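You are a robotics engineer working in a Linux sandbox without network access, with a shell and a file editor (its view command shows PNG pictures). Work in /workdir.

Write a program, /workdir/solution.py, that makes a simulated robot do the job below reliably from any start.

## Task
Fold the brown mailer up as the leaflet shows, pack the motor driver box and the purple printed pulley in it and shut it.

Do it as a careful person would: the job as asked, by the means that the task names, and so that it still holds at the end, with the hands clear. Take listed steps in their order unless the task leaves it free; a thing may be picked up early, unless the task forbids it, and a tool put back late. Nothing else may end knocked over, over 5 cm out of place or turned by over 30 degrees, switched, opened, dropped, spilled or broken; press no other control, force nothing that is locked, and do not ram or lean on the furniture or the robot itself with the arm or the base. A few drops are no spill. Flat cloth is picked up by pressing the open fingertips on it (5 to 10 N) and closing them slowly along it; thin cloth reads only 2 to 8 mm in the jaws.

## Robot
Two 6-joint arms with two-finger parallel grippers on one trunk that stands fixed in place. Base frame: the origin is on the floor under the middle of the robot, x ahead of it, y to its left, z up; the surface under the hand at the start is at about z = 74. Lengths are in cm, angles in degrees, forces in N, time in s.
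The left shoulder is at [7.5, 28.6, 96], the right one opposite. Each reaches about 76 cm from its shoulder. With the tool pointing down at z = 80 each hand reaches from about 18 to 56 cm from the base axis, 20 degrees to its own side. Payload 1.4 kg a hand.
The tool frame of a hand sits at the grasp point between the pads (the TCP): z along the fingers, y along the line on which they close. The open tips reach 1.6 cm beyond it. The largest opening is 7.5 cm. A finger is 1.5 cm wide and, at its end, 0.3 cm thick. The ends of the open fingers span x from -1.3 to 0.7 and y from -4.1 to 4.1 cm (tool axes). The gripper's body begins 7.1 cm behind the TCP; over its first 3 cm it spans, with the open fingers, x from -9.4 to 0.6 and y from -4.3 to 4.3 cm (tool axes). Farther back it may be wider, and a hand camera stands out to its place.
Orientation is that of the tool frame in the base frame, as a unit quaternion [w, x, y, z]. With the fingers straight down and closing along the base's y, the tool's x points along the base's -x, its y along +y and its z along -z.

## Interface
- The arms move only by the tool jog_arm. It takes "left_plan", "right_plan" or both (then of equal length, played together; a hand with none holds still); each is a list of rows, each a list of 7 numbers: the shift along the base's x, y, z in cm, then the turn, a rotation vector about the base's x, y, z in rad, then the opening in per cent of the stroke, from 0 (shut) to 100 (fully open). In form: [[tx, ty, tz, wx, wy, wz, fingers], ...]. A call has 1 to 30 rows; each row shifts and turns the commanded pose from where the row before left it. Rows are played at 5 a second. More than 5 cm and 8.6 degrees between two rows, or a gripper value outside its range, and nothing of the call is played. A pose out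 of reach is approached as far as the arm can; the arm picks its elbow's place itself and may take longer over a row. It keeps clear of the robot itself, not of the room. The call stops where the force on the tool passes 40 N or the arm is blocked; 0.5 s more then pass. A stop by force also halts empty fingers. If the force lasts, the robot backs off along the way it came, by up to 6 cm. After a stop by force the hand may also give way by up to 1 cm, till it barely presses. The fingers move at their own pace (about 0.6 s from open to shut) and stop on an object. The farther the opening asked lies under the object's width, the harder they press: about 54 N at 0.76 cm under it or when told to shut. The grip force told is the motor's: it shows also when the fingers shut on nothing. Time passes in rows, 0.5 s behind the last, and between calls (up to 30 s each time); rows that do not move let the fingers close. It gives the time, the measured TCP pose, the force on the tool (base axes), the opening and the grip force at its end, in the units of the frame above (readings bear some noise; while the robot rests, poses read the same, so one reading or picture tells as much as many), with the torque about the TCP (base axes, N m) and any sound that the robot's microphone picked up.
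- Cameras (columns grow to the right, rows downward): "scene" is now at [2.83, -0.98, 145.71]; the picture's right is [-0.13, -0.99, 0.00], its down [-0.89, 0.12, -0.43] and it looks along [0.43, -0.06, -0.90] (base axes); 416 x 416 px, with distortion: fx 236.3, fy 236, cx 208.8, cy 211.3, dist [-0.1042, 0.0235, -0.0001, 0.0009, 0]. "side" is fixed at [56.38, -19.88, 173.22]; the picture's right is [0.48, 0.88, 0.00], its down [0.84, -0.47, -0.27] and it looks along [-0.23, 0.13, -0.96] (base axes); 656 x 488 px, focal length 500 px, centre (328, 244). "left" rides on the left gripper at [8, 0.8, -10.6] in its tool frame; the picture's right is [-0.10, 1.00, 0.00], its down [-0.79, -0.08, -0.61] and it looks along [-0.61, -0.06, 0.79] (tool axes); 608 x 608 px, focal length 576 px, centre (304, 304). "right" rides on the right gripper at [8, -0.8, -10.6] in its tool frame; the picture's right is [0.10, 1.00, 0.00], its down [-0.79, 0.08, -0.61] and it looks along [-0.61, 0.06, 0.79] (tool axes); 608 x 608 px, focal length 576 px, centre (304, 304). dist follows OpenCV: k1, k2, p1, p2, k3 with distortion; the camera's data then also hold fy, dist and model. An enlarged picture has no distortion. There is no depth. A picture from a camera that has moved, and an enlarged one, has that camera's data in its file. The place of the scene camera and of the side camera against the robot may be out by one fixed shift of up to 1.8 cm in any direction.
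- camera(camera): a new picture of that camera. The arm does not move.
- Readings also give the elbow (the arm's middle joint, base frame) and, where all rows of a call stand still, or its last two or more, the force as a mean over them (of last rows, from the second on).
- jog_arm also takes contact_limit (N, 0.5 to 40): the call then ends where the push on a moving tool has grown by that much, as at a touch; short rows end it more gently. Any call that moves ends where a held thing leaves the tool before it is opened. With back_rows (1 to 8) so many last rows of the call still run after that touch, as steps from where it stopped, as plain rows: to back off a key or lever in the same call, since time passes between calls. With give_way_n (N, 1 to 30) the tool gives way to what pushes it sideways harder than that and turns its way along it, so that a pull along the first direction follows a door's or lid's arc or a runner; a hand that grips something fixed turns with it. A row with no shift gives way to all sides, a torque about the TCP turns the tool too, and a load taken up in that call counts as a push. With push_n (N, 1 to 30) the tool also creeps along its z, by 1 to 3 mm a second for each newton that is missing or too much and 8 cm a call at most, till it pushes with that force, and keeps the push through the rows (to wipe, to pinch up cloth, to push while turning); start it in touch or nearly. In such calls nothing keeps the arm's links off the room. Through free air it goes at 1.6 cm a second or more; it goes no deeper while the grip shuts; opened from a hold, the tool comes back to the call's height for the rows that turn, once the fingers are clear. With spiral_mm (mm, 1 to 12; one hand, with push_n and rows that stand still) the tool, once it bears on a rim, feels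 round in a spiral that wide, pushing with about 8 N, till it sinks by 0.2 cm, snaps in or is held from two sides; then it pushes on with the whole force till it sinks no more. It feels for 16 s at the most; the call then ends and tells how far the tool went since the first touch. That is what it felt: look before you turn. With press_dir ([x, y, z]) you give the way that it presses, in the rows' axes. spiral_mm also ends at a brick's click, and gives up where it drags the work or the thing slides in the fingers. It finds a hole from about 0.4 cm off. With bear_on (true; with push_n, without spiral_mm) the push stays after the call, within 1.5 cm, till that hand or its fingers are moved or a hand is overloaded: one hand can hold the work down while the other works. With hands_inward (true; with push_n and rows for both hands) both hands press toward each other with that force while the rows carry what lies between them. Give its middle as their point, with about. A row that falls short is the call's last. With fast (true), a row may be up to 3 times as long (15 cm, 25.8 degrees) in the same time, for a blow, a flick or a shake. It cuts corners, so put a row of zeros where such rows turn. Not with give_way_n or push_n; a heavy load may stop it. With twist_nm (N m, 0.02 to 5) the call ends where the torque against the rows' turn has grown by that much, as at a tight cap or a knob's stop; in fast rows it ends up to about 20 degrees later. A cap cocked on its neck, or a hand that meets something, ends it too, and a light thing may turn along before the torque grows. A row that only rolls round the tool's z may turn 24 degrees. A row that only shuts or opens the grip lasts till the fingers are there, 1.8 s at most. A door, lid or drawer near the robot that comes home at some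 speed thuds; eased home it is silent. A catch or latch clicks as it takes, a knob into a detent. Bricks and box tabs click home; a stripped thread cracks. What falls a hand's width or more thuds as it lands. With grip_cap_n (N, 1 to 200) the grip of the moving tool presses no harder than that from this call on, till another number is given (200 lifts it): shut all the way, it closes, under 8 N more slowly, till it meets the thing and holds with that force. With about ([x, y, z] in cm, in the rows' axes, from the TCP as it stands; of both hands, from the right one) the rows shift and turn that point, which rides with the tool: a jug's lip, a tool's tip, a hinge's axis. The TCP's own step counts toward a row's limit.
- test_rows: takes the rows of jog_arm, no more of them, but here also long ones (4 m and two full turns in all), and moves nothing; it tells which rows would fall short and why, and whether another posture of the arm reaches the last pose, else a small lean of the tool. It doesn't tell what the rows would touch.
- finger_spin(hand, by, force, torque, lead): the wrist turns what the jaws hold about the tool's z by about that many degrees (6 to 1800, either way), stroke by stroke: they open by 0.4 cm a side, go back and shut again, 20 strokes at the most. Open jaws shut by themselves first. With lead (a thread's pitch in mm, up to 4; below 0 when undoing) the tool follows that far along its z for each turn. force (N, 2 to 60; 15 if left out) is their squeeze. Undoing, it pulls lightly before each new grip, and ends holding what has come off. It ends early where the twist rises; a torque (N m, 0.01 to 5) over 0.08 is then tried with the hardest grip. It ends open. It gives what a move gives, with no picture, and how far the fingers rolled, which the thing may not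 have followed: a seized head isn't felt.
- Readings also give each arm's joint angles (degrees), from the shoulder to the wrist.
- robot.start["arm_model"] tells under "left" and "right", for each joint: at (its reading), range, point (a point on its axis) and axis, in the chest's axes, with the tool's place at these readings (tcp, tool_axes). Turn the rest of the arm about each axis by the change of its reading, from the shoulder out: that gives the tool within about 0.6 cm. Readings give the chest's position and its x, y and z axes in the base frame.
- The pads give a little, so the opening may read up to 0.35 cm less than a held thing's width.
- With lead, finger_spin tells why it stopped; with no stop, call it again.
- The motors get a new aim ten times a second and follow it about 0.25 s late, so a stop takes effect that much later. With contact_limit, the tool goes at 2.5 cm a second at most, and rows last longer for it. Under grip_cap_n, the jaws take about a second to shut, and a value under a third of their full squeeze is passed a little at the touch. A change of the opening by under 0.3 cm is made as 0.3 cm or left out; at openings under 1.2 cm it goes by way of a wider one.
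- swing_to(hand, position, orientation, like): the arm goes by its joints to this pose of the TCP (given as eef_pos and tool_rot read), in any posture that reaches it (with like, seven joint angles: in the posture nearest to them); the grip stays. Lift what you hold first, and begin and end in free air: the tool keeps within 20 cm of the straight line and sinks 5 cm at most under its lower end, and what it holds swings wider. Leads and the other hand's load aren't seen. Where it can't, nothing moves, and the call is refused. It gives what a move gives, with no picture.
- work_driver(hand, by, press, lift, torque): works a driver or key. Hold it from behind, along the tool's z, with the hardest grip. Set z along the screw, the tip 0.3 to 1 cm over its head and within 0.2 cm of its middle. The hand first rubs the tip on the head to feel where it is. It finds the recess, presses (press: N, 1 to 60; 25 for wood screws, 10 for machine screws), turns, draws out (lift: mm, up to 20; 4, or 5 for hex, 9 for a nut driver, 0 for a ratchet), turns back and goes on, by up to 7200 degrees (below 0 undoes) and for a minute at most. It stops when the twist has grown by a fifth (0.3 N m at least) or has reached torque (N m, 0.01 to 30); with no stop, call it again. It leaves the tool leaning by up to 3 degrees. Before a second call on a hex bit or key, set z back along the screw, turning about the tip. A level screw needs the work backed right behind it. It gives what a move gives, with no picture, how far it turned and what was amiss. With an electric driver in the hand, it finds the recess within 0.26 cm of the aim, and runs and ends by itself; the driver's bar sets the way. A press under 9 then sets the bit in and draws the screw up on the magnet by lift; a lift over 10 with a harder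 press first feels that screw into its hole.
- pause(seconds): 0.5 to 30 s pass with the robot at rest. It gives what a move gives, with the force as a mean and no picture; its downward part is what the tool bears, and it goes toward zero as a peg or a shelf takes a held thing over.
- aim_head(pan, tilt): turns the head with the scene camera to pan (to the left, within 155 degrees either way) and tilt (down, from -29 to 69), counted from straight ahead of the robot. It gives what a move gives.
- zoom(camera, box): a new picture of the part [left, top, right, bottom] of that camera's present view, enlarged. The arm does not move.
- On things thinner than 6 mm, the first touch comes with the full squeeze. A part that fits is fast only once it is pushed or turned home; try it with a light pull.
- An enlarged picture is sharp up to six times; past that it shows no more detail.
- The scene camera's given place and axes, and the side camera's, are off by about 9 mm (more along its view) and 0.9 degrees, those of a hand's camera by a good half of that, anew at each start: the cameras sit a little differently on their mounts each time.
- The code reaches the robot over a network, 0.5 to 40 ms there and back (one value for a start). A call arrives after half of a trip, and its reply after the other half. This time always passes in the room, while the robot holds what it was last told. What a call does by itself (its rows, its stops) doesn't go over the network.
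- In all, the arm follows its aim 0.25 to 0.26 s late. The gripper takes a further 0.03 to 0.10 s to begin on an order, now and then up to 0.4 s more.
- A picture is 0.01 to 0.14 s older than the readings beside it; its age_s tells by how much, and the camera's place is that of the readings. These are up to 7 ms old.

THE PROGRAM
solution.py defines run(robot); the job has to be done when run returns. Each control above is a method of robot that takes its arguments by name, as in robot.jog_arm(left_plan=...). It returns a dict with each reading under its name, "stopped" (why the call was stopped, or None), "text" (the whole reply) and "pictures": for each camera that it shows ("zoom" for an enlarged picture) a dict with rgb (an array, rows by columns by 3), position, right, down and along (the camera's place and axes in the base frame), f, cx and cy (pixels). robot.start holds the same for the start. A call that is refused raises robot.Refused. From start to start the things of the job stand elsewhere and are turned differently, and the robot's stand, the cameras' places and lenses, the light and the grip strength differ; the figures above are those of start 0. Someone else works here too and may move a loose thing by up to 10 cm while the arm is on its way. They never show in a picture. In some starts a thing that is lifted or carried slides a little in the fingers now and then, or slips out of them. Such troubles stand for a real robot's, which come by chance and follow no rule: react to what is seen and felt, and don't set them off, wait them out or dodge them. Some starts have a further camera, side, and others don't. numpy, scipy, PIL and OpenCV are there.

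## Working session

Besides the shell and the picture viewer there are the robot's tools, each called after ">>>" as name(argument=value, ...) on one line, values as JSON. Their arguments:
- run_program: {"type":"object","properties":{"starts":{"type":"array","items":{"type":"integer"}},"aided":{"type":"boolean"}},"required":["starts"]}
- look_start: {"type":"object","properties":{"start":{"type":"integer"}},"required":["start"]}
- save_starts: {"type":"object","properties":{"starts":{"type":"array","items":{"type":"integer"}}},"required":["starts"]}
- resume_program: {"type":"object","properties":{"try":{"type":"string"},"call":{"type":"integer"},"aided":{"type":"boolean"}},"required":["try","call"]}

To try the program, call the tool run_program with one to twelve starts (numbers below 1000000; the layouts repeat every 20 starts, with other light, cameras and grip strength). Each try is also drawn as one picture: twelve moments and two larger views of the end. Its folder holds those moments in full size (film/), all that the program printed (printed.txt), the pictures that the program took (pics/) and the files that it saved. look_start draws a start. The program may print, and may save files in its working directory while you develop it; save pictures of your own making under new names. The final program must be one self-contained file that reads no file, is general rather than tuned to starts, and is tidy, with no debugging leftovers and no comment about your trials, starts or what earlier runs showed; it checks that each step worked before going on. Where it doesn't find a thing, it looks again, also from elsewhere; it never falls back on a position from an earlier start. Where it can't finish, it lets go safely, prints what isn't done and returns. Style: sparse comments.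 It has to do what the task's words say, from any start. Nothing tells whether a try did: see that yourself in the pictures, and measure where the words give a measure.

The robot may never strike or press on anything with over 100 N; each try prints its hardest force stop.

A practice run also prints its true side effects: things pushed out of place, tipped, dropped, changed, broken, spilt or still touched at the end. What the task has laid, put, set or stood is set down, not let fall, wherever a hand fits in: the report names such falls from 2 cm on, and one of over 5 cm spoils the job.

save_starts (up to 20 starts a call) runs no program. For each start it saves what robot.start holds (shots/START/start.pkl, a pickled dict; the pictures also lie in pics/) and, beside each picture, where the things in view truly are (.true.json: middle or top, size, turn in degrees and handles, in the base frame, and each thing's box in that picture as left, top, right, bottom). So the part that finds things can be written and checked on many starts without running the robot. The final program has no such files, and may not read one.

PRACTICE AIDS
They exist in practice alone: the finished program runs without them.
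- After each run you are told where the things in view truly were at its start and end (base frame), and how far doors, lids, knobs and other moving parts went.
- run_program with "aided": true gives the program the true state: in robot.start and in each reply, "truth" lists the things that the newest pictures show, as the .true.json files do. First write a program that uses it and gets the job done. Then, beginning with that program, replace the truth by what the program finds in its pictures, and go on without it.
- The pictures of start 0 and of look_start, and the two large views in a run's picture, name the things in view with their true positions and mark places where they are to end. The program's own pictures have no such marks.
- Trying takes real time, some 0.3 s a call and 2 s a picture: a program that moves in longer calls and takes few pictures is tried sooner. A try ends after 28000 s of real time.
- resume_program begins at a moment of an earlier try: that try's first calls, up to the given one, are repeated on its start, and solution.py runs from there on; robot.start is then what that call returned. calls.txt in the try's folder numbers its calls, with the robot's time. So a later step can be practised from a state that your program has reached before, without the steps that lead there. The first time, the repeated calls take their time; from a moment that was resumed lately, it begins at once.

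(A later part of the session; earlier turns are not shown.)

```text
truly, at the end (base frame, cm): brown mailer middle [33.0, -0.4, 74.1], turned -86.0 degrees; motor driver box middle [33.5, 3.9, 75.2], turned -178.0 degrees; brown mailer inside top [33.4, -0.4, 74.3], turned -86.0 degrees; purple printed pulley middle [33.1, -3.4, 75.1], turned -153.0 degrees; napkin middle [54.6, 43.8, 76.2], its own corners [[44.9, 45.8, 75.0], [49.1, 35.5, 74.1], [51.6, 36.9, 74.1], [65.3, 53.3, 74.1]], 23% lying open; brown mailer right wall top middle [33.5, -9.5, 80.0], turned to 90.7 degrees (shut 90.0, open 0.0); brown mailer right front ear middle [30.5, -9.6, 77.0], turned to 89.5 degrees (shut 90.0, open 0.0); brown mailer right outer wall middle [33.5, -9.8, 77.1], turned to 89.5 degrees (shut 90.0, open 0.0); brown mailer left wall top middle [32.4, 8.6, 80.1], turned to 79.6 degrees (shut 90.0, open 0.0); brown mailer right inner wall middle [33.5, -9.1, 77.1], turned to 88.6 degrees (shut 90.0, open 0.0); brown mailer right lid wing middle [33.6, -8.7, 77.7], turned to 89.0 degrees (shut 90.0, open 0.0); brown mailer left outer wall middle [32.4, 8.9, 77.1], turned to 89.6 degrees (shut 90.0, open 0.0); brown mailer left front ear middle [29.3, 8.4, 77.0], turned to 89.5 degrees (shut 90.0, open 0.0); brown mailer right back ear middle [36.5, -9.3, 76.9], turned to 89.5 degrees (shut 90.0, open 0.0); teal t-shirt middle [56.9, -52.0, 77.5], its own corners (two of the hem, then the upper outer ends) [[48.8, -51.6, 74.2], [56.4, -49.7, 74.1], [58.5, -61.9, 74.1], [50.8, -44.7, 74.3]], the middle of its top edge [66.1, -57.3, 74.2], 17% lying open; brown mailer left inner wall middle [32.4, 8.2, 77.3], turned to 99.6 degrees (shut 90.0, open 0.0)
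truly, parts that move: brown mailer left front ear turns from 90 (shut) to 0 (open) degrees: -0 at the start, -0 to 158.9 on the way, 89.5 at the end; brown mailer left outer wall turns from 90 (shut) to 0 (open) degrees: -0 at the start, -0 to 90.4 on the way, 89.6 at the end; brown mailer left wall top turns from 90 (shut) to 0 (open) degrees: 0 at the start, -0.2 to 99.5 on the way, 79.6 at the end; brown mailer left inner wall turns from 90 (shut) to 0 (open) degrees: 0 at the start, 0 to 115.7 on the way, 99.6 at the end; brown mailer front wall turns from 90 (shut) to 0 (open) degrees: 0 at the start, 0 to 89.7 on the way, 89.3 at the end; brown mailer left back ear turns from 90 (shut) to 0 (open) degrees: 0 at the start, -46.5 to 156.4 on the way, 89.5 at the end; brown mailer back wall turns from 90 (shut) to 0 (open) degrees: -0 at the start, -0 to 154.6 on the way, 91.1 at the end; brown mailer right front ear turns from 90 (shut) to 0 (open) degrees: -0 at the start, -0 to 158.9 on the way, 89.5 at the end
The mailer is folded, packed and shut.

start 262: the program ran to its end; ended at 595 s after 411 calls; force stops 0; side effects: none; picture: runs/127_start262/film.png
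truly, at the start (base frame, cm): brown mailer middle [35.9, -9.9, 74.1], turned -90.0 degrees; motor driver box middle [43.6, 28.6, 74.9], turned 94.0 degrees; brown mailer inside top [36.3, -9.9, 74.3], turned -90.0 degrees; purple printed pulley middle [47.7, -35.5, 74.8], turned 162.0 degrees; napkin middle [59.6, 43.8, 76.2], its own corners [[49.9, 45.8, 75.0], [54.1, 35.5, 74.1], [56.6, 36.9, 74.1], [70.3, 53.3, 74.1]], 23% lying open; brown mailer right inner wall middle [35.9, -28.7, 74.1], turned to 0.0 degrees (shut 90.0, open 0.0); brown mailer right wall top middle [35.9, -25.5, 74.1], turned to 0.0 degrees (shut 90.0, open 0.0); brown mailer right front ear middle [27.7, -21.3, 74.1], turned to -0.0 degrees (shut 90.0, open 0.0); brown mailer right outer wall middle [35.9, -22.2, 74.1], turned to -0.0 degrees (shut 90.0, open 0.0); brown mailer right back ear middle [44.1, -21.3, 74.1], turned to 0.0 degrees (shut 90.0, open 0.0); teal t-shirt middle [61.9, -52.0, 77.5], its own corners (two of the hem, then the upper outer ends) [[53.8, -51.6, 74.2], [61.4, -49.7, 74.1], [63.5, -61.9, 74.1], [55.8, -44.7, 74.3]], the middle of its top edge [71.1, -57.3, 74.2], 17% lying open; brown mailer left inner wall middle [36.0, 8.9, 74.1], turned to 0.0 degrees (shut 90.0, open 0.0)
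truly, at the end (base frame, cm): brown mailer middle [34.2, 0.8, 74.1], turned -89.0 degrees; motor driver box middle [34.8, 4.5, 75.2], turned -178.0 degrees; brown mailer inside top [34.6, 0.8, 74.3], turned -89.0 degrees; purple printed pulley middle [34.7, -2.7, 75.1], turned -179.0 degrees; brown mailer right wall top middle [34.3, -8.3, 80.1], turned to 82.1 degrees (shut 90.0, open 0.0); brown mailer left wall top middle [34.0, 9.8, 80.1], turned to 78.5 degrees (shut 90.0, open 0.0); brown mailer right front ear middle [31.3, -8.3, 77.0], turned to 89.5 degrees (shut 90.0, open 0.0); brown mailer left front ear middle [31.0, 9.7, 77.0], turned to 89.5 degrees (shut 90.0, open 0.0); brown mailer right outer wall middle [34.3, -8.6, 77.1], turned to 89.6 degrees (shut 90.0, open 0.0); brown mailer left outer wall middle [34.0, 10.1, 77.1], turned to 89.6 degrees (shut 90.0, open 0.0); brown mailer right inner wall middle [34.3, -7.9, 77.2], turned to 97.9 degrees (shut 90.0, open 0.0); brown mailer left inner wall middle [34.1, 9.4, 77.3], turned to 100.6 degrees (shut 90.0, open 0.0); brown mailer right lid wing middle [34.4, -7.5, 77.7], turned to 88.2 degrees (shut 90.0, open 0.0); brown mailer left lid wing middle [34.2, 9.0, 77.7], turned to 89.0 degrees (shut 90.0, open 0.0); brown mailer right back ear middle [37.3, -8.2, 76.9], turned to 89.5 degrees (shut 90.0, open 0.0); brown mailer left back ear middle [37.0, 9.8, 76.9], turned to 89.5 degrees (shut 90.0, open 0.0)
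truly, parts that move: brown mailer right inner wall turns from 90 (shut) to 0 (open) degrees: 0 at the start, 0 to 113.4 on the way, 97.9 at the end; brown mailer right wall top turns from 90 (shut) to 0 (open) degrees: 0 at the start, 0 to 99.6 on the way, 82.1 at the end; brown mailer right front ear turns from 90 (shut) to 0 (open) degrees: -0 at the start, -0 to 161.9 on the way, 89.5 at the end; brown mailer right outer wall turns from 90 (shut) to 0 (open) degrees: -0 at the start, -0.5 to 90.4 on the way, 89.6 at the end; brown mailer right back ear turns from 90 (shut) to 0 (open) degrees: 0 at the start, -51.1 to 158.7 on the way, 89.5 at the end; brown mailer left inner wall turns from 90 (shut) to 0 (open) degrees: 0 at the start, 0 to 111.9 on the way, 100.6 at the end; brown mailer front wall turns from 90 (shut) to 0 (open) degrees: 0 at the start, 0 to 89.6 on the way, 89.3 at the end; brown mailer right lid wing turns from 90 (shut) to 0 (open) degrees: 0 at the start, -17.6 to 166.3 on the way, 88.2 at the end
The mailer is folded, packed and shut.

start 264: the program ran to its end; ended at 558 s after 388 calls; force stops 0; side effects: none; picture: runs/127_start264/film.png
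truly, at the start (base frame, cm): brown mailer middle [24.8, 11.4, 74.1], turned -95.0 degrees; motor driver box middle [37.4, 36.1, 74.9], turned 121.0 degrees; brown mailer inside top [25.2, 11.4, 74.3], turned -95.0 degrees; purple printed pulley middle [40.3, -22.5, 74.8], turned 138.0 degrees; brown mailer right outer wall middle [23.7, -0.9, 74.1], turned to -0.0 degrees (shut 90.0, open 0.0); brown mailer right wall top middle [23.4, -4.1, 74.1], turned to 0.0 degrees (shut 90.0, open 0.0); brown mailer right back ear middle [31.9, -0.7, 74.1], turned to 0.0 degrees (shut 90.0, open 0.0); brown mailer right inner wall middle [23.1, -7.3, 74.1], turned to 0.0 degrees (shut 90.0, open 0.0); brown mailer right front ear middle [15.6, 0.8, 74.1], turned to -0.0 degrees (shut 90.0, open 0.0); brown mailer right lid wing middle [40.4, -0.4, 74.1], turned to 0.0 degrees (shut 90.0, open 0.0); brown mailer left wall top middle [26.2, 26.9, 74.1], turned to 0.0 degrees (shut 90.0, open 0.0); brown mailer left outer wall middle [25.9, 23.7, 74.1], turned to -0.0 degrees (shut 90.0, open 0.0); brown mailer back wall middle [33.1, 10.6, 74.1], turned to -0.0 degrees (shut 90.0, open 0.0); brown mailer left inner wall middle [26.5, 30.1, 74.1], turned to 0.0 degrees (shut 90.0, open 0.0); brown mailer left back ear middle [34.0, 22.0, 74.1], turned to 0.0 degrees (shut 90.0, open 0.0); brown mailer front wall middle [16.5, 12.1, 74.1], turned to 0.0 degrees (shut 90.0, open 0.0)
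truly, at the end (base frame, cm): brown mailer middle [33.9, 0.1, 74.1], turned -91.0 degrees; motor driver box middle [34.7, 4.3, 75.2], turned -179.0 degrees; purple printed pulley middle [34.3, -3.1, 75.1], turned 122.0 degrees; teal t-shirt middle [51.9, -42.0, 77.5], its own corners (two of the hem, then the upper outer ends) [[43.8, -41.6, 74.2], [51.4, -39.7, 74.1], [53.5, -51.9, 74.1], [45.8, -34.7, 74.3]], the middle of its top edge [61.1, -47.3, 74.2], 17% lying open; napkin middle [49.6, 53.8, 76.2], its own corners [[39.9, 55.8, 75.0], [44.1, 45.5, 74.1], [46.6, 46.9, 74.1], [60.3, 63.3, 74.1]], 23% lying open; brown mailer right wall top middle [33.8, -8.9, 80.1], turned to 79.6 degrees (shut 90.0, open 0.0); brown mailer left wall top middle [33.9, 9.1, 80.1], turned to 82.1 degrees (shut 90.0, open 0.0); brown mailer right front ear middle [30.7, -8.9, 77.0], turned to 89.5 degrees (shut 90.0, open 0.0); brown mailer left front ear middle [30.9, 9.1, 77.0], turned to 89.5 degrees (shut 90.0, open 0.0); brown mailer right outer wall middle [33.8, -9.2, 77.1], turned to 89.6 degrees (shut 90.0, open 0.0); brown mailer left outer wall middle [34.0, 9.5, 77.1], turned to 89.6 degrees (shut 90.0, open 0.0); brown mailer right inner wall middle [33.8, -8.5, 77.3], turned to 99.6 degrees (shut 90.0, open 0.0); brown mailer left inner wall middle [33.9, 8.7, 77.2], turned to 97.1 degrees (shut 90.0, open 0.0); brown mailer right lid wing middle [33.9, -8.1, 77.7], turned to 89.0 degrees (shut 90.0, open 0.0); brown mailer left lid wing middle [34.0, 8.3, 77.7], turned to 89.0 degrees (shut 90.0, open 0.0); brown mailer right back ear middle [36.8, -8.9, 76.9], turned to 89.5 degrees (shut 90.0, open 0.0)
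truly, parts that move: brown mailer right outer wall turns from 90 (shut) to 0 (open) degrees: -0 at the start, -0 to 90.4 on the way, 89.6 at the end; brown mailer right wall top turns from 90 (shut) to 0 (open) degrees: 0 at the start, -0.2 to 99.5 on the way, 79.6 at the end; brown mailer right back ear turns from 90 (shut) to 0 (open) degrees: 0 at the start, -48.6 to 156.9 on the way, 89.5 at the end; brown mailer right inner wall turns from 90 (shut) to 0 (open) degrees: 0 at the start, 0 to 110.9 on the way, 99.6 at the end; brown mailer right front ear turns from 90 (shut) to 0 (open) degrees: -0 at the start, -0 to 164.6 on the way, 89.5 at the end; brown mailer right lid wing turns from 90 (shut) to 0 (open) degrees: 0 at the start, -0.9 to 166.2 on the way, 89 at the end; brown mailer left wall top turns from 90 (shut) to 0 (open) degrees: 0 at the start, 0 to 99.2 on the way, 82.1 at the end; brown mailer left outer wall turns from 90 (shut) to 0 (open) degrees: -0 at the start, -0.6 to 90.4 on the way, 89.6 at the end
The mailer is folded, packed and shut.

start 266: the program ran to its end; ended at 549 s after 387 calls; force stops 0; side effects: none; picture: runs/127_start266/film.png
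truly, at the start (base frame, cm): brown mailer middle [28.8, 10.2, 74.1], turned -84.0 degrees; motor driver box middle [44.9, 31.9, 74.9], turned -161.0 degrees; brown mailer inside top [29.2, 10.2, 74.3], turned -84.0 degrees; purple printed pulley middle [45.0, -22.1, 74.8], turned 141.0 degrees; teal t-shirt middle [56.9, -42.0, 77.5], its own corners (two of the hem, then the upper outer ends) [[48.8, -41.6, 74.2], [56.4, -39.7, 74.1], [58.5, -51.9, 74.1], [50.8, -34.7, 74.3]], the middle of its top edge [66.1, -47.3, 74.2], 17% lying open; brown mailer left inner wall middle [26.7, 28.9, 74.1], turned to 0.0 degrees (shut 90.0, open 0.0); brown mailer left wall top middle [27.0, 25.7, 74.1], turned to 0.0 degrees (shut 90.0, open 0.0); brown mailer left outer wall middle [27.4, 22.4, 74.1], turned to -0.0 degrees (shut 90.0, open 0.0); brown mailer left front ear middle [19.3, 20.6, 74.1], turned to -0.0 degrees (shut 90.0, open 0.0); napkin middle [54.6, 53.8, 76.2], its own corners [[44.9, 55.8, 75.0], [49.1, 45.5, 74.1], [51.6, 46.9, 74.1], [65.3, 63.3, 74.1]], 23% lying open; brown mailer left back ear middle [35.7, 22.4, 74.1], turned to 0.0 degrees (shut 90.0, open 0.0); brown mailer right inner wall middle [30.9, -8.5, 74.1], turned to 0.0 degrees (shut 90.0, open 0.0)
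truly, at the end (base frame, cm): brown mailer middle [32.1, 0.0, 74.1], turned -90.0 degrees; motor driver box middle [33.3, 3.7, 75.2], turned -180.0 degrees; brown mailer inside top [32.5, 0.0, 74.3], turned -90.0 degrees; purple printed pulley middle [32.5, -3.5, 75.1], turned 124.0 degrees; brown mailer right wall top middle [32.1, -9.0, 80.1], turned to 79.5 degrees (shut 90.0, open 0.0); teal t-shirt middle [56.9, -42.0, 77.5], its own corners (two of the hem, then the upper outer ends) [[48.8, -41.6, 74.2], [56.4, -39.7, 74.1], [58.5, -51.9, 74.1], [50.8, -34.7, 74.3]], the middle of its top edge [66.1, -47.3, 74.2], 17% lying open; brown mailer right front ear middle [29.0, -9.0, 77.0], turned to 89.5 degrees (shut 90.0, open 0.0); brown mailer right outer wall middle [32.1, -9.4, 77.1], turned to 89.6 degrees (shut 90.0, open 0.0); brown mailer left wall top middle [32.1, 9.0, 80.1], turned to 85.3 degrees (shut 90.0, open 0.0); brown mailer right inner wall middle [32.1, -8.7, 77.3], turned to 99.7 degrees (shut 90.0, open 0.0); brown mailer right lid wing middle [32.2, -8.3, 77.7], turned to 89.0 degrees (shut 90.0, open 0.0); brown mailer left front ear middle [29.0, 9.0, 77.0], turned to 89.5 degrees (shut 90.0, open 0.0); brown mailer right back ear middle [35.1, -9.0, 76.9], turned to 89.5 degrees (shut 90.0, open 0.0); brown mailer left outer wall middle [32.1, 9.3, 77.1], turned to 89.5 degrees (shut 90.0, open 0.0); brown mailer left inner wall middle [32.1, 8.6, 77.2], turned to 93.9 degrees (shut 90.0, open 0.0); brown mailer left lid wing middle [32.2, 8.2, 77.7], turned to 89.0 degrees (shut 90.0, open 0.0)
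truly, parts that move: brown mailer left inner wall turns from 90 (shut) to 0 (open) degrees: 0 at the start, 0 to 109.4 on the way, 93.9 at the end; brown mailer left wall top turns from 90 (shut) to 0 (open) degrees: 0 at the start, 0 to 99.4 on the way, 85.3 at the end; brown mailer left outer wall turns from 90 (shut) to 0 (open) degrees: -0 at the start, -0.5 to 90.4 on the way, 89.5 at the end; brown mailer left front ear turns from 90 (shut) to 0 (open) degrees: -0 at the start, -0 to 163 on the way, 89.5 at the end; brown mailer left back ear turns from 90 (shut) to 0 (open) degrees: 0 at the start, -51.2 to 155.3 on the way, 89.5 at the end; brown mailer right inner wall turns from 90 (shut) to 0 (open) degrees: 0 at the start, 0 to 119.6 on the way, 99.7 at the end; brown mailer left lid wing turns from 90 (shut) to 0 (open) degrees: 0 at the start, -20.5 to 167.4 on the way, 89 at the end; brown mailer back wall turns from 90 (shut) to 0 (open) degrees: -0 at the start, -0 to 156.1 on the way, 91.1 at the end
The mailer is folded, packed and shut.

start 269: the program ran to its end; ended at 540 s after 385 calls; force stops 0; side effects: none; picture: runs/127_start269/film.png
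truly, at the start (base frame, cm): brown mailer middle [37.4, -7.9, 74.1], turned -98.0 degrees; motor driver box middle [46.6, 25.0, 74.9], turned 36.0 degrees; brown mailer inside top [37.8, -8.0, 74.3], turned -98.0 degrees; purple printed pulley middle [48.5, -33.8, 74.8], turned 150.0 degrees; brown mailer left front ear middle [30.9, 4.4, 74.1], turned to -0.0 degrees (shut 90.0, open 0.0); brown mailer left outer wall middle [39.1, 4.2, 74.1], turned to -0.0 degrees (shut 90.0, open 0.0); brown mailer left wall top middle [39.6, 7.5, 74.1], turned to 0.0 degrees (shut 90.0, open 0.0); brown mailer left inner wall middle [40.0, 10.7, 74.1], turned to 0.0 degrees (shut 90.0, open 0.0); brown mailer front wall middle [29.2, -6.8, 74.1], turned to 0.0 degrees (shut 90.0, open 0.0); brown mailer left back ear middle [47.1, 2.2, 74.1], turned to 0.0 degrees (shut 90.0, open 0.0); brown mailer back wall middle [45.7, -9.1, 74.1], turned to -0.0 degrees (shut 90.0, open 0.0); brown mailer left lid wing middle [55.3, 0.0, 74.1], turned to 0.0 degrees (shut 90.0, open 0.0); brown mailer right front ear middle [27.7, -18.1, 74.1], turned to -0.0 degrees (shut 90.0, open 0.0); brown mailer right outer wall middle [35.8, -20.1, 74.1], turned to -0.0 degrees (shut 90.0, open 0.0); brown mailer lid middle [53.8, -10.2, 74.1], turned to -0.0 degrees (shut 90.0, open 0.0); brown mailer right inner wall middle [34.9, -26.6, 74.1], turned to 0.0 degrees (shut 90.0, open 0.0)
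truly, at the end (base frame, cm): brown mailer middle [34.7, 0.6, 74.1], turned -89.0 degrees; motor driver box middle [35.4, 4.3, 75.2], turned -1.0 degrees; brown mailer inside top [35.1, 0.6, 74.3], turned -89.0 degrees; purple printed pulley middle [35.2, -2.9, 75.1], turned 150.0 degrees; brown mailer right wall top middle [34.8, -8.4, 80.1], turned to 84.2 degrees (shut 90.0, open 0.0); brown mailer left wall top middle [34.5, 9.6, 80.1], turned to 80.7 degrees (shut 90.0, open 0.0); brown mailer right front ear middle [31.7, -8.4, 77.0], turned to 89.5 degrees (shut 90.0, open 0.0); brown mailer right outer wall middle [34.8, -8.7, 77.1], turned to 89.6 degrees (shut 90.0, open 0.0); brown mailer left front ear middle [31.5, 9.6, 77.0], turned to 89.5 degrees (shut 90.0, open 0.0); brown mailer left outer wall middle [34.5, 10.0, 77.1], turned to 89.6 degrees (shut 90.0, open 0.0); brown mailer right inner wall middle [34.8, -8.0, 77.2], turned to 95.1 degrees (shut 90.0, open 0.0); brown mailer right lid wing middle [34.9, -7.6, 77.7], turned to 89.0 degrees (shut 90.0, open 0.0); brown mailer left inner wall middle [34.6, 9.3, 77.3], turned to 98.5 degrees (shut 90.0, open 0.0); brown mailer left lid wing middle [34.7, 8.9, 77.7], turned to 89.0 degrees (shut 90.0, open 0.0); brown mailer right back ear middle [37.7, -8.4, 76.9], turned to 89.5 degrees (shut 90.0, open 0.0); brown mailer left back ear middle [37.5, 9.7, 76.9], turned to 89.5 degrees (shut 90.0, open 0.0)
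truly, parts that move: brown mailer left front ear turns from 90 (shut) to 0 (open) degrees: -0 at the start, -0 to 165 on the way, 89.5 at the end; brown mailer left outer wall turns from 90 (shut) to 0 (open) degrees: -0 at the start, -0 to 90.4 on the way, 89.6 at the end; brown mailer left wall top turns from 90 (shut) to 0 (open) degrees: 0 at the start, -0.2 to 99.4 on the way, 80.7 at the end; brown mailer left inner wall turns from 90 (shut) to 0 (open) degrees: 0 at the start, 0 to 111 on the way, 98.5 at the end; brown mailer front wall turns from 90 (shut) to 0 (open) degrees: 0 at the start, 0 to 89.6 on the way, 89.3 at the end; brown mailer left back ear turns from 90 (shut) to 0 (open) degrees: 0 at the start, -47.9 to 153 on the way, 89.5 at the end; brown mailer back wall turns from 90 (shut) to 0 (open) degrees: -0 at the start, -0 to 155 on the way, 91.1 at the end; brown mailer left lid wing turns from 90 (shut) to 0 (open) degrees: 0 at the start, -1.1 to 165.1 on the way, 89 at the end
The mailer is folded, packed and shut.
```

```bash
cd /workdir && cmp final.py solution.py && echo same; ls runs | tail -15; ls runs/127_start253; cat runs/127_start253/printed.txt | tail -30; wc -l solution.py
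```

```text
same
122_start242
123_start242
124_start242
125_start242
126_start242
127_start250
127_start251
127_start253
127_start255
127_start256
127_start258
127_start262
127_start264
127_start266
127_start269
calls.txt
film
film.png
pics
printed.txt
solution.py
Stopped: the right ears would not stay folded. Not done: fold and lock the first side wall; fold and lock the second side wall; pack the motor driver box; pack the purple printed pulley; shut the mailer.
1850 solution.py
```

View /workdir/runs/127_start253/film.png

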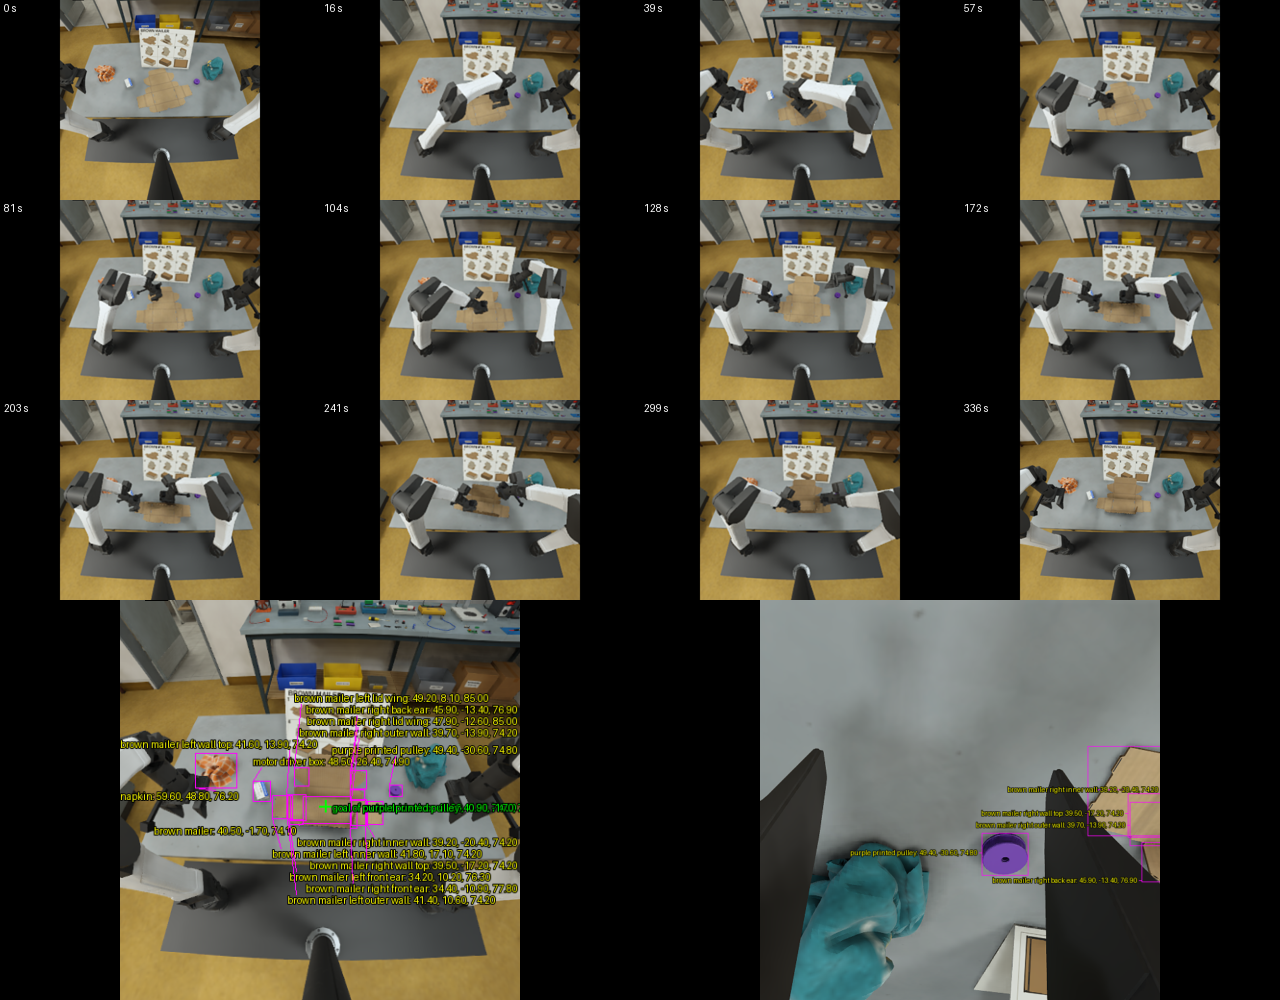

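```bash
cd /workdir && ls runs/127_start253/pics | grep png | tr '\n' ' ' | cut -c1-2500; echo; wc -l runs/127_start253/calls.txt; tail -75 runs/127_start253/calls.txt | cut -c1-170
```

```text
000_left.png 000_right.png 000_scene.png 000_side.png 003_scene.png 004_zoom.png 005_zoom.png 006_zoom.png 007_zoom.png 008_zoom.png 010_left.png 012_left.png 015_left.png 017_left.png 019_left.png 021_left.png 024_left.png 026_left.png 028_left.png 031_left.png 035_right.png 037_right.png 039_right.png 042_right.png 044_right.png 046_right.png 048_right.png 051_right.png 053_right.png 055_right.png 058_right.png 060_zoom.png 062_zoom.png 063_zoom.png 064_zoom.png 065_zoom.png 066_zoom.png 068_zoom.png 071_zoom.png 073_zoom.png 076_zoom.png 081_zoom.png 083_zoom.png 086_zoom.png 098_zoom.png 100_zoom.png 103_zoom.png 117_zoom.png 119_zoom.png 122_zoom.png 134_zoom.png 135_zoom.png 138_zoom.png 140_zoom.png 152_zoom.png 153_zoom.png 156_zoom.png 158_zoom.png 170_zoom.png 171_zoom.png 178_zoom.png 185_zoom.png 190_zoom.png 193_zoom.png 212_zoom.png 226_zoom.png 239_zoom.png 

211 runs/127_start253/calls.txt
137 203.5 s jog_arm
138 205.4 s jog_arm
139 207.0 s jog_arm
140 213.4 s jog_arm
141 215.1 s jog_arm
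142 219.5 s jog_arm
143 219.6 s zoom
144 219.9 s zoom
145 223.6 s jog_arm
146 224.9 s jog_arm
147 226.9 s jog_arm
148 228.7 s jog_arm
149 230.4 s jog_arm
150 230.4 s zoom
151 234.9 s jog_arm
152 236.3 s jog_arm
153 238.1 s jog_arm
154 241.0 s jog_arm
155 241.9 s jog_arm
156 241.9 s zoom
157 244.7 s jog_arm
158 246.3 s jog_arm
159 247.6 s jog_arm
160 248.8 s jog_arm
161 248.8 s zoom
162 250.3 s jog_arm
163 251.2 s jog_arm
164 251.3 s zoom
165 254.6 s jog_arm
166 255.8 s jog_arm
167 257.6 s jog_arm
168 258.8 s jog_arm
169 260.1 s jog_arm
170 264.3 s jog_arm
171 265.5 s jog_arm
172 267.0 s jog_arm
173 268.4 s jog_arm
174 270.1 s jog_arm
175 271.9 s jog_arm
176 273.0 s jog_arm
177 275.2 s jog_arm
178 276.6 s jog_arm
179 278.3 s jog_arm
180 281.5 s jog_arm
181 281.5 s zoom
182 283.8 s jog_arm
183 284.9 s jog_arm
184 286.7 s jog_arm
185 287.8 s jog_arm
186 289.2 s jog_arm
187 293.4 s jog_arm
188 294.5 s jog_arm
189 296.1 s jog_arm
190 297.4 s jog_arm
191 299.2 s jog_arm
192 302.9 s jog_arm
193 302.9 s zoom
194 304.9 s jog_arm
195 306.1 s jog_arm
196 307.8 s jog_arm
197 309.0 s jog_arm
198 310.4 s jog_arm
199 314.5 s jog_arm
200 315.8 s jog_arm
201 317.3 s jog_arm
202 318.7 s jog_arm
203 320.5 s jog_arm
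204 324.0 s jog_arm
205 324.1 s zoom
206 325.5 s jog_arm
207 327.1 s jog_arm
208 328.5 s jog_arm
209 332.4 s jog_arm
210 333.9 s jog_arm
211 336.2 s jog_arm
```

```bash
cd /workdir && cat src/fold.py; cat src/main.py
```

```text
from job import *

WORK_X, STEEP_WING = 33.5, 38
FRONT_GRIP = rot(Y, -90) @ tool(-90, 0, 35)


class Folding(Job):
    def pressing(self, side, u, v, z=0.0, force=(0, 0, 0), gap=OPEN, place=None):
        return (place or self.card.place).pose(side, (u, v, THICK + z), tool(-90, 0, 35), gap, (0.6, 0, 1.6), force)

    def hold(self, side, u, v, force=16, gap=OPEN):
        """Presses the blank on the table with the open fingertips."""
        self.approach(side, lambda: self.pressing(side, u, v, 2, gap=gap), 8)
        self.go(side, self.pressing(side, u, v, gap=gap), self.pressing(side, u, v, 0, (0, 0, -force), gap), step=1.0)
        self.look()

    def release(self, *sides):
        here = {side: self.arms.read(side)._replace(gap=self.arms.aim[side].gap) for side in sides}
        self.both({side: [pose, shifted(pose, 4 * Z)] for side, pose in here.items()})

    def lies_square(self):
        place = self.card.place
        return 23.4 < place.origin[0] < 31.3 and abs(place.origin[1] - self.lane) < 4 and abs(place.yaw) < 7

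    def square_up(self):
        """Drags the blank under both hands till it lies straight and within reach."""
        for _ in range(5):
            if self.lies_square():
                return
            for side in NAME:
                self.hold(side, 6, 11, 10, 3.5)
            place = self.card.place
            goal = Place(np.clip(place.origin[0], 26, 28.8), self.lane, 0)
            way = goal.origin - place.origin
            paths = {side: [] for side in NAME}
            for side in NAME:
                pull = goal.point(6, 11 * side) - place.point(6, 11 * side)
                pull = 4 * pull / max(np.linalg.norm(pull), 2) * vec(1, side, 1)
                for k in (0.33, 0.67, 1):
                    on_way = Place(*(place.origin + k * way)[:2], (1 - k) * place.yaw)
                    paths[side].append(self.pressing(side, 6, 11, 0, pull - 10 * Z, 3.5, on_way))
            self.both(paths, step=1.2, turn=3)
            self.card = self.card.changed((*way[:2], -place.yaw))
            self.release(*NAME)
            self.park()
            self.look()
        raise Failed("the blank could not be laid straight")

    def pry_wing(self, held):
        """Lifts the wing's edge off the table by the friction of one fingertip; False if that slipped."""
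        side, ref = self.lead, (0, 2.25, 1.6)

        def poses(out, z, push=0.0, down=0):
            against = self.card.place.R @ vec(0, 0.45 * push * side, -24)
            return {side: self.at(side, (17.7, 13.1 + out, z), (0, 15, 0), 4.5, ref, (0, -push, -down)), -side: pushing(-side, held, against)}

        def slipped():
            return self.tip(side, ref)[1] < 8.8

        self.travel(side, poses(1.5, 2)[side], 6)
        self.both(poses(1.3, 0, 0, 4), step=0.6)
        self.both(poses(0, 0, 4, 6), step=0.6)
        self.both(poses(0, 0, 19, 3), step=0.6)
        start, z, height = self.tip(side, ref)[2], 1.0, 0.0
        for _ in range(7):
            if height > 2.6 or slipped():
                break
            self.both(poses(0, z, np.interp(height, (1.3, 2.3), (19, 12))), step=0.4)
            height = self.tip(side, ref)[2] - start
            z += np.clip(0.6 * (2.8 - height), 0.3, 0.6)
        lifted = height > 4 or not slipped()
        self.both(poses(1.3, max(height, 2)), step=1.2)
        return lifted

    def on_wing(self, back, lid, wing, gap=0.0, steep=0.0, out=0.0, card=None):
        """The leading hand's grip on its wing when the creases stand at these angles."""
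        card = (card or self.card).bent(("back", back), ("lid", lid), (("wing", self.lead), wing))
        return card.pose(("wing", self.lead), self.lead, (17.8, 10.8, 0), tool(0, 90, -steep), gap, (0, 0, out))

    def pinch_wing(self):
        side, wing = self.lead, self.card.angles["wing", self.lead]

        def pose(v, z, gap, force=None):
            return self.at(side, (17.8, v, z), (0, 42, 0), gap, (0, gap / 2 + 0.3, 1.6), force)

        if wing > STEEP_WING:
            self.travel(side, self.on_wing(0, 0, wing, 3.5, out=5), 8)
            self.go(side, self.on_wing(0, 0, wing, 3.5, out=1), self.on_wing(0, 0, wing, 1.5))
        else:
            self.travel(side, pose(14.7, 2, 5), 4)
            self.go(side, pose(14.4, 0.1, 5, (0, 0, -2)), pose(11.5, 0.1, 5, (0, -1, -1)), pose(9.6, 0.3, 4), step=0.8)
            self.go(side, pose(9.4, 0.5, 2), pose(9.2, 0.6, 1), step=1.0, rest=2)
        self.go(side, self.on_wing(0, 0, 48), rest=4)

    def leave_wing(self):
        self.go(self.lead, self.at(self.lead, (17.8, 19, 6), (0, 30, 0), 4), step=2.5)
        self.look((("wing", self.lead), 15))

    def take_wing(self):
        side = self.lead
        for _ in range(6):
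            self.square_up()
            if self.card.angles["wing", side] <= STEEP_WING:
                self.hold(-side, 16.5, 5, 24)
                if not self.lies_square():
                    self.release(-side)
                    continue
                held = self.pressing(-side, 16.5, 5)
                if not self.pry_wing(held):
                    self.pry_wing(held)
                self.release(-side)
                self.leave_wing()
            self.hold(-side, 2.8, 2, gap=2.5)
            self.pinch_wing()
            if self.pinches_card(side):
                return
            self.arms.grip(side, 4)
            self.release(-side)
            self.leave_wing()
        raise Failed("the lid's wing could not be lifted")

    def slide_to_work(self):
        """Bends the lid and the back wall up by the wing, and draws the blank to where it is folded."""
        side = self.lead
        self.go(side, *(self.on_wing(back, 0, wing) for back, wing in ((15, 45), (30, 42), (48, 40))), self.on_wing(78, 0, 38, steep=22))
        self.go(side, self.on_wing(45, 0, 38, steep=10), step=2.5)
        self.release(-side)
        self.go(-side, self.pressing(-side, 3, 20, 8), step=4)
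        start, goal = self.card, Card(WORK_X, self.lane, 0)
        way = np.r_[(goal.place.origin - start.place.origin)[:2], -start.place.yaw]
        self.go(side, *(self.on_wing(45, 0, 38, steep=10, card=start.changed(way * k)) for k in (0.5, 1)), turn=4)
        self.card = goal.bent((("wing", side), 26))
        self.go(side, self.on_wing(33, 0, 28, steep=10))
        self.go(side, self.on_wing(33, 0, 28, 4, 10), rest=2)
        self.go(side, self.on_wing(33, 0, 28, 4, 10, 6), step=2.5)
        if self.look(("back", 30))[0] < 16 or np.linalg.norm(self.card.place.origin - goal.place.origin) > 4:
            raise Failed("the back wall did not come up with the wing")

    def press_back(self):
        """Pushes the back wall over and presses it far enough down to make it stand upright by itself."""
        side, rest = self.lead, self.card.angles["back"]

        def pose(angle, radius, v, behind, angles, force=0.0):
            at = (WALL_U + radius * cos(angle) + behind * sin(angle), v, THICK / 2 + radius * sin(angle) - behind * cos(angle))
            return self.at(side, at, angles, force=(-0.35 * force, 0, -force))

        def behind(angle, v=3.5, clear=None):
            clear = clear or np.interp(angle, (30, 90), (3.5, 0.7))
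            return pose(angle, 18, v, clear, (0, np.interp(angle, (50, 90), (50, 45)), np.interp(angle, (30, 90), (20, 0))))

        self.go(side, behind(rest, 17, 3.5), step=4)
        self.go(side, behind(rest, clear=3.5), *(behind(angle) for angle in (50, 70, 88) if angle > rest), step=2.5)
        self.go(side, pose(96, 12.5, 4, 0.5, (0, 42, 0)), pose(110, 11, 4.5, 0.4, (0, 40, 0)), pose(124, 10.5, 5, 0.3, (0, 38, 0)), step=2)
        self.go(side, pose(130, 10, 5, 0.2, (-45, 20, 15)), pose(134, 8, 4, 0.2, (-90, 0, 20)), pose(137, 5.4, 3, 0.2, (-90, 0, 20)), turn=7.5)
        for angle, force in ((145, 8), (151, 13), (155, 16), (157, 19), (158, 22), (159, 26), (160, 30)):
            self.go(side, pose(angle, 5.4, 3, 0.14, (-90, 0, 20), force), step=1.0, rest=1)
            u, _, z = self.tip(side)
            if np.degrees(np.arctan2(z - 0.2, u - WALL_U)) > 159:
                break
        self.go(side, pose(150, 5.4, 3, 0.14, (-90, 0, 20)), pose(135, 7, 4, 0.5, (-90, 0, 20)), pose(128, 11, 5, 0.5, (-45, 20, 15)),
                pose(115, 15, 5, 1, (0, 40, 0)), pose(95, 17, 5, 2, (0, 42, 0)), pose(80, 18, 5, 3, (0, 45, 0)), pose(80, 18, 17, 3, (0, 45, 0)),
                step=2.5, turn=7.5)

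    def raise_back(self):
        side = self.lead
        for _ in range(3):
            self.hold(-side, 0, 19)
            self.press_back()
            self.release(-side)
            self.park(-side)
            self.card = self.card.bent(*((("back ear", s), -29) for s in NAME), ("lid", 3))
            self.look(("back", 91))
            self.look(("lid", self.card.angles["lid"]), (("wing", side), 26))
            if self.card.angles["back"] > 86:
                return
        if self.card.angles["back"] < 80:
            raise Failed("the back wall would not stand")

    def on_front(self, side, front, base=0.0, gap=0.0, out=0.0, aside=0.0, force=0.0):
        card = self.card.bent(("base", base), ("front", front))
        return pushing(side, card.pose("front", side, (-7.4, 5.9, -aside), FRONT_GRIP, gap, (0, 0, 1.6 + out)), -force * Z)

    def raise_front(self):
        """The leading hand tips the blank back by its wing, so that the other can pinch the front wall and fold it."""
        side, other = self.lead, -self.lead
        for _ in range(3):
            back, lid, wing = (self.card.angles[crease] for crease in ("back", "lid", ("wing", side)))
            self.go(side, self.on_wing(back, lid, wing, 6, 45, 7), step=4)
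            self.go(side, self.on_wing(back, lid, wing, 6, 45), step=2)
            self.go(side, self.on_wing(back, lid, wing, 0, 45), rest=4)
            if self.pinches_card(side):
                break
            self.arms.grip(side, 6)
            self.go(side, self.on_wing(back, lid, wing, 6, 45, 7), step=3)
            self.look(("back", back), (("wing", side), wing))
        else:
            raise Failed("the upright lid could not be taken by its wing")

        def grip(back, wing=30.0, gap=0.0, out=0.0):
            return self.on_wing(back, lid - 3, wing, gap, 45, out)

        slope = back - 47
        self.go(side, grip(slope + 16, 35), step=2)
        for _ in range(5):
            self.go(side, grip(slope, 40), step=2, rest=3)
            self.card = self.card.bent(("back", slope), (("wing", side), 40))
            base, = self.look(("base", 32))
            if 27 < base < 42:
                self.travel(other, self.on_front(other, 65 - base, base, OPEN, 7, 1.2), 18)
                self.go(other, self.on_front(other, 65 - base, base, OPEN, 0, 1.2), step=2)
                self.go(other, self.on_front(other, 65 - base, base, 3, 0, 0.5), self.on_front(other, 65 - base, base), rest=4)
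                if self.pinches_card(other):
                    break
                self.arms.grip(other, 3)
                self.go(other, self.on_front(other, 65 - base, base, 3, 7), step=3)
            slope += np.clip(base - 34, -12, 12)
        else:
            raise Failed("the front wall could not be pinched")
        self.both({other: [self.on_front(other, 60, 18), self.on_front(other, 92)], side: [grip(slope + 16), grip(87)]}, turn=5)
        self.go(other, self.on_front(other, 89, force=6))
        self.card = self.card.bent(("base", 0), ("back", 84), ("front", 87), (("wing", side), 30), *((("back ear", s), -20) for s in NAME))
        self.look()
        if lid > 5:
            self.go(side, self.on_wing(100, -12 - lid, 0, 0, 45), step=1.0, rest=1)
            lid = 2
        self.go(side, grip(87, 0), grip(90, -np.clip(0.75 * wing, 18, 32)))
        self.go(side, grip(85, 0))
        self.go(side, grip(85, 0, 4), rest=2)
        self.go(side, grip(85, 0, 4, 7), step=3)
        self.card = self.card.bent((("wing", side), 0), ("lid", lid))
        if self.look(("front", 87))[0] < 65 or not self.pinches_card(other):
            raise Failed("the front wall is not held upright")
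from lid import *


class Mailing(Closing):
    def let_go(self):
        """Sets down what is held, opens the fingers and draws the hands clear."""
        if self.load:
            self.set_down()
        self.arms.move({side: self.arms.read(side)._replace(gap=self.arms.aim[side].gap) for side in NAME}, step=2)
        hands = {side: pose._replace(gap=min(self.arms.read(side).gap + 2.5, OPEN)) for side, pose in self.arms.aim.items()}
        self.arms.move(hands, rest=3, grip_cap_n=200)
        for side in NAME:
            self.arms.move({side: shifted(hands[side], -8 * hands[side].R[:, 2])}, step=2)
            self.park(side)

    def persist(self, step, *things):
        """Takes a step that begins with empty hands, and anew if it goes wrong."""
        for _ in range(2):
            try:
                return step(*things)
            except Failed as error:
                print(f"Trying again: {error}.")
                self.let_go()
        step(*things)

    def survey(self):
        self.calibrate()
        self.choose_lane()

    def fold_ends(self):
        self.take_wing()
        self.slide_to_work()
        self.raise_back()
        self.raise_front()
        self.set_box()

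    def fold_first_side(self):
        self.fold_ears(self.lead)
        self.raise_side(self.lead)
        self.right_back(self.lead)
        self.lock_side(self.lead)

    def fold_second_side(self):
        self.change_hands()
        self.fold_ears(-self.lead)
        self.raise_side(-self.lead)
        self.lock_side(-self.lead)
        self.let_go_of_box()


def run(robot):
    job = Mailing(robot)
    steps = [("find the mailer and the two things", lambda: job.persist(job.survey)),
             ("fold the back and front walls up", job.fold_ends),
             ("fold and lock the first side wall", job.fold_first_side),
             ("fold and lock the second side wall", job.fold_second_side),
             ("pack the motor driver box", lambda: job.persist(job.pack, DRIVER)),
             ("pack the purple printed pulley", lambda: job.persist(job.pack, PULLEY)),
             ("shut the mailer", lambda: job.persist(job.shut))]
    for k, (_, step) in enumerate(steps):
        try:
            step()
        except Exception as error:
            print(f"Stopped: {error}. Not done: {'; '.join(name for name, _ in steps[k:])}.")
            try:
                job.let_go()
            except robot.Refused:
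                print("The hands could not be drawn clear.")
            return
    print("The mailer is folded, packed and shut.")
```

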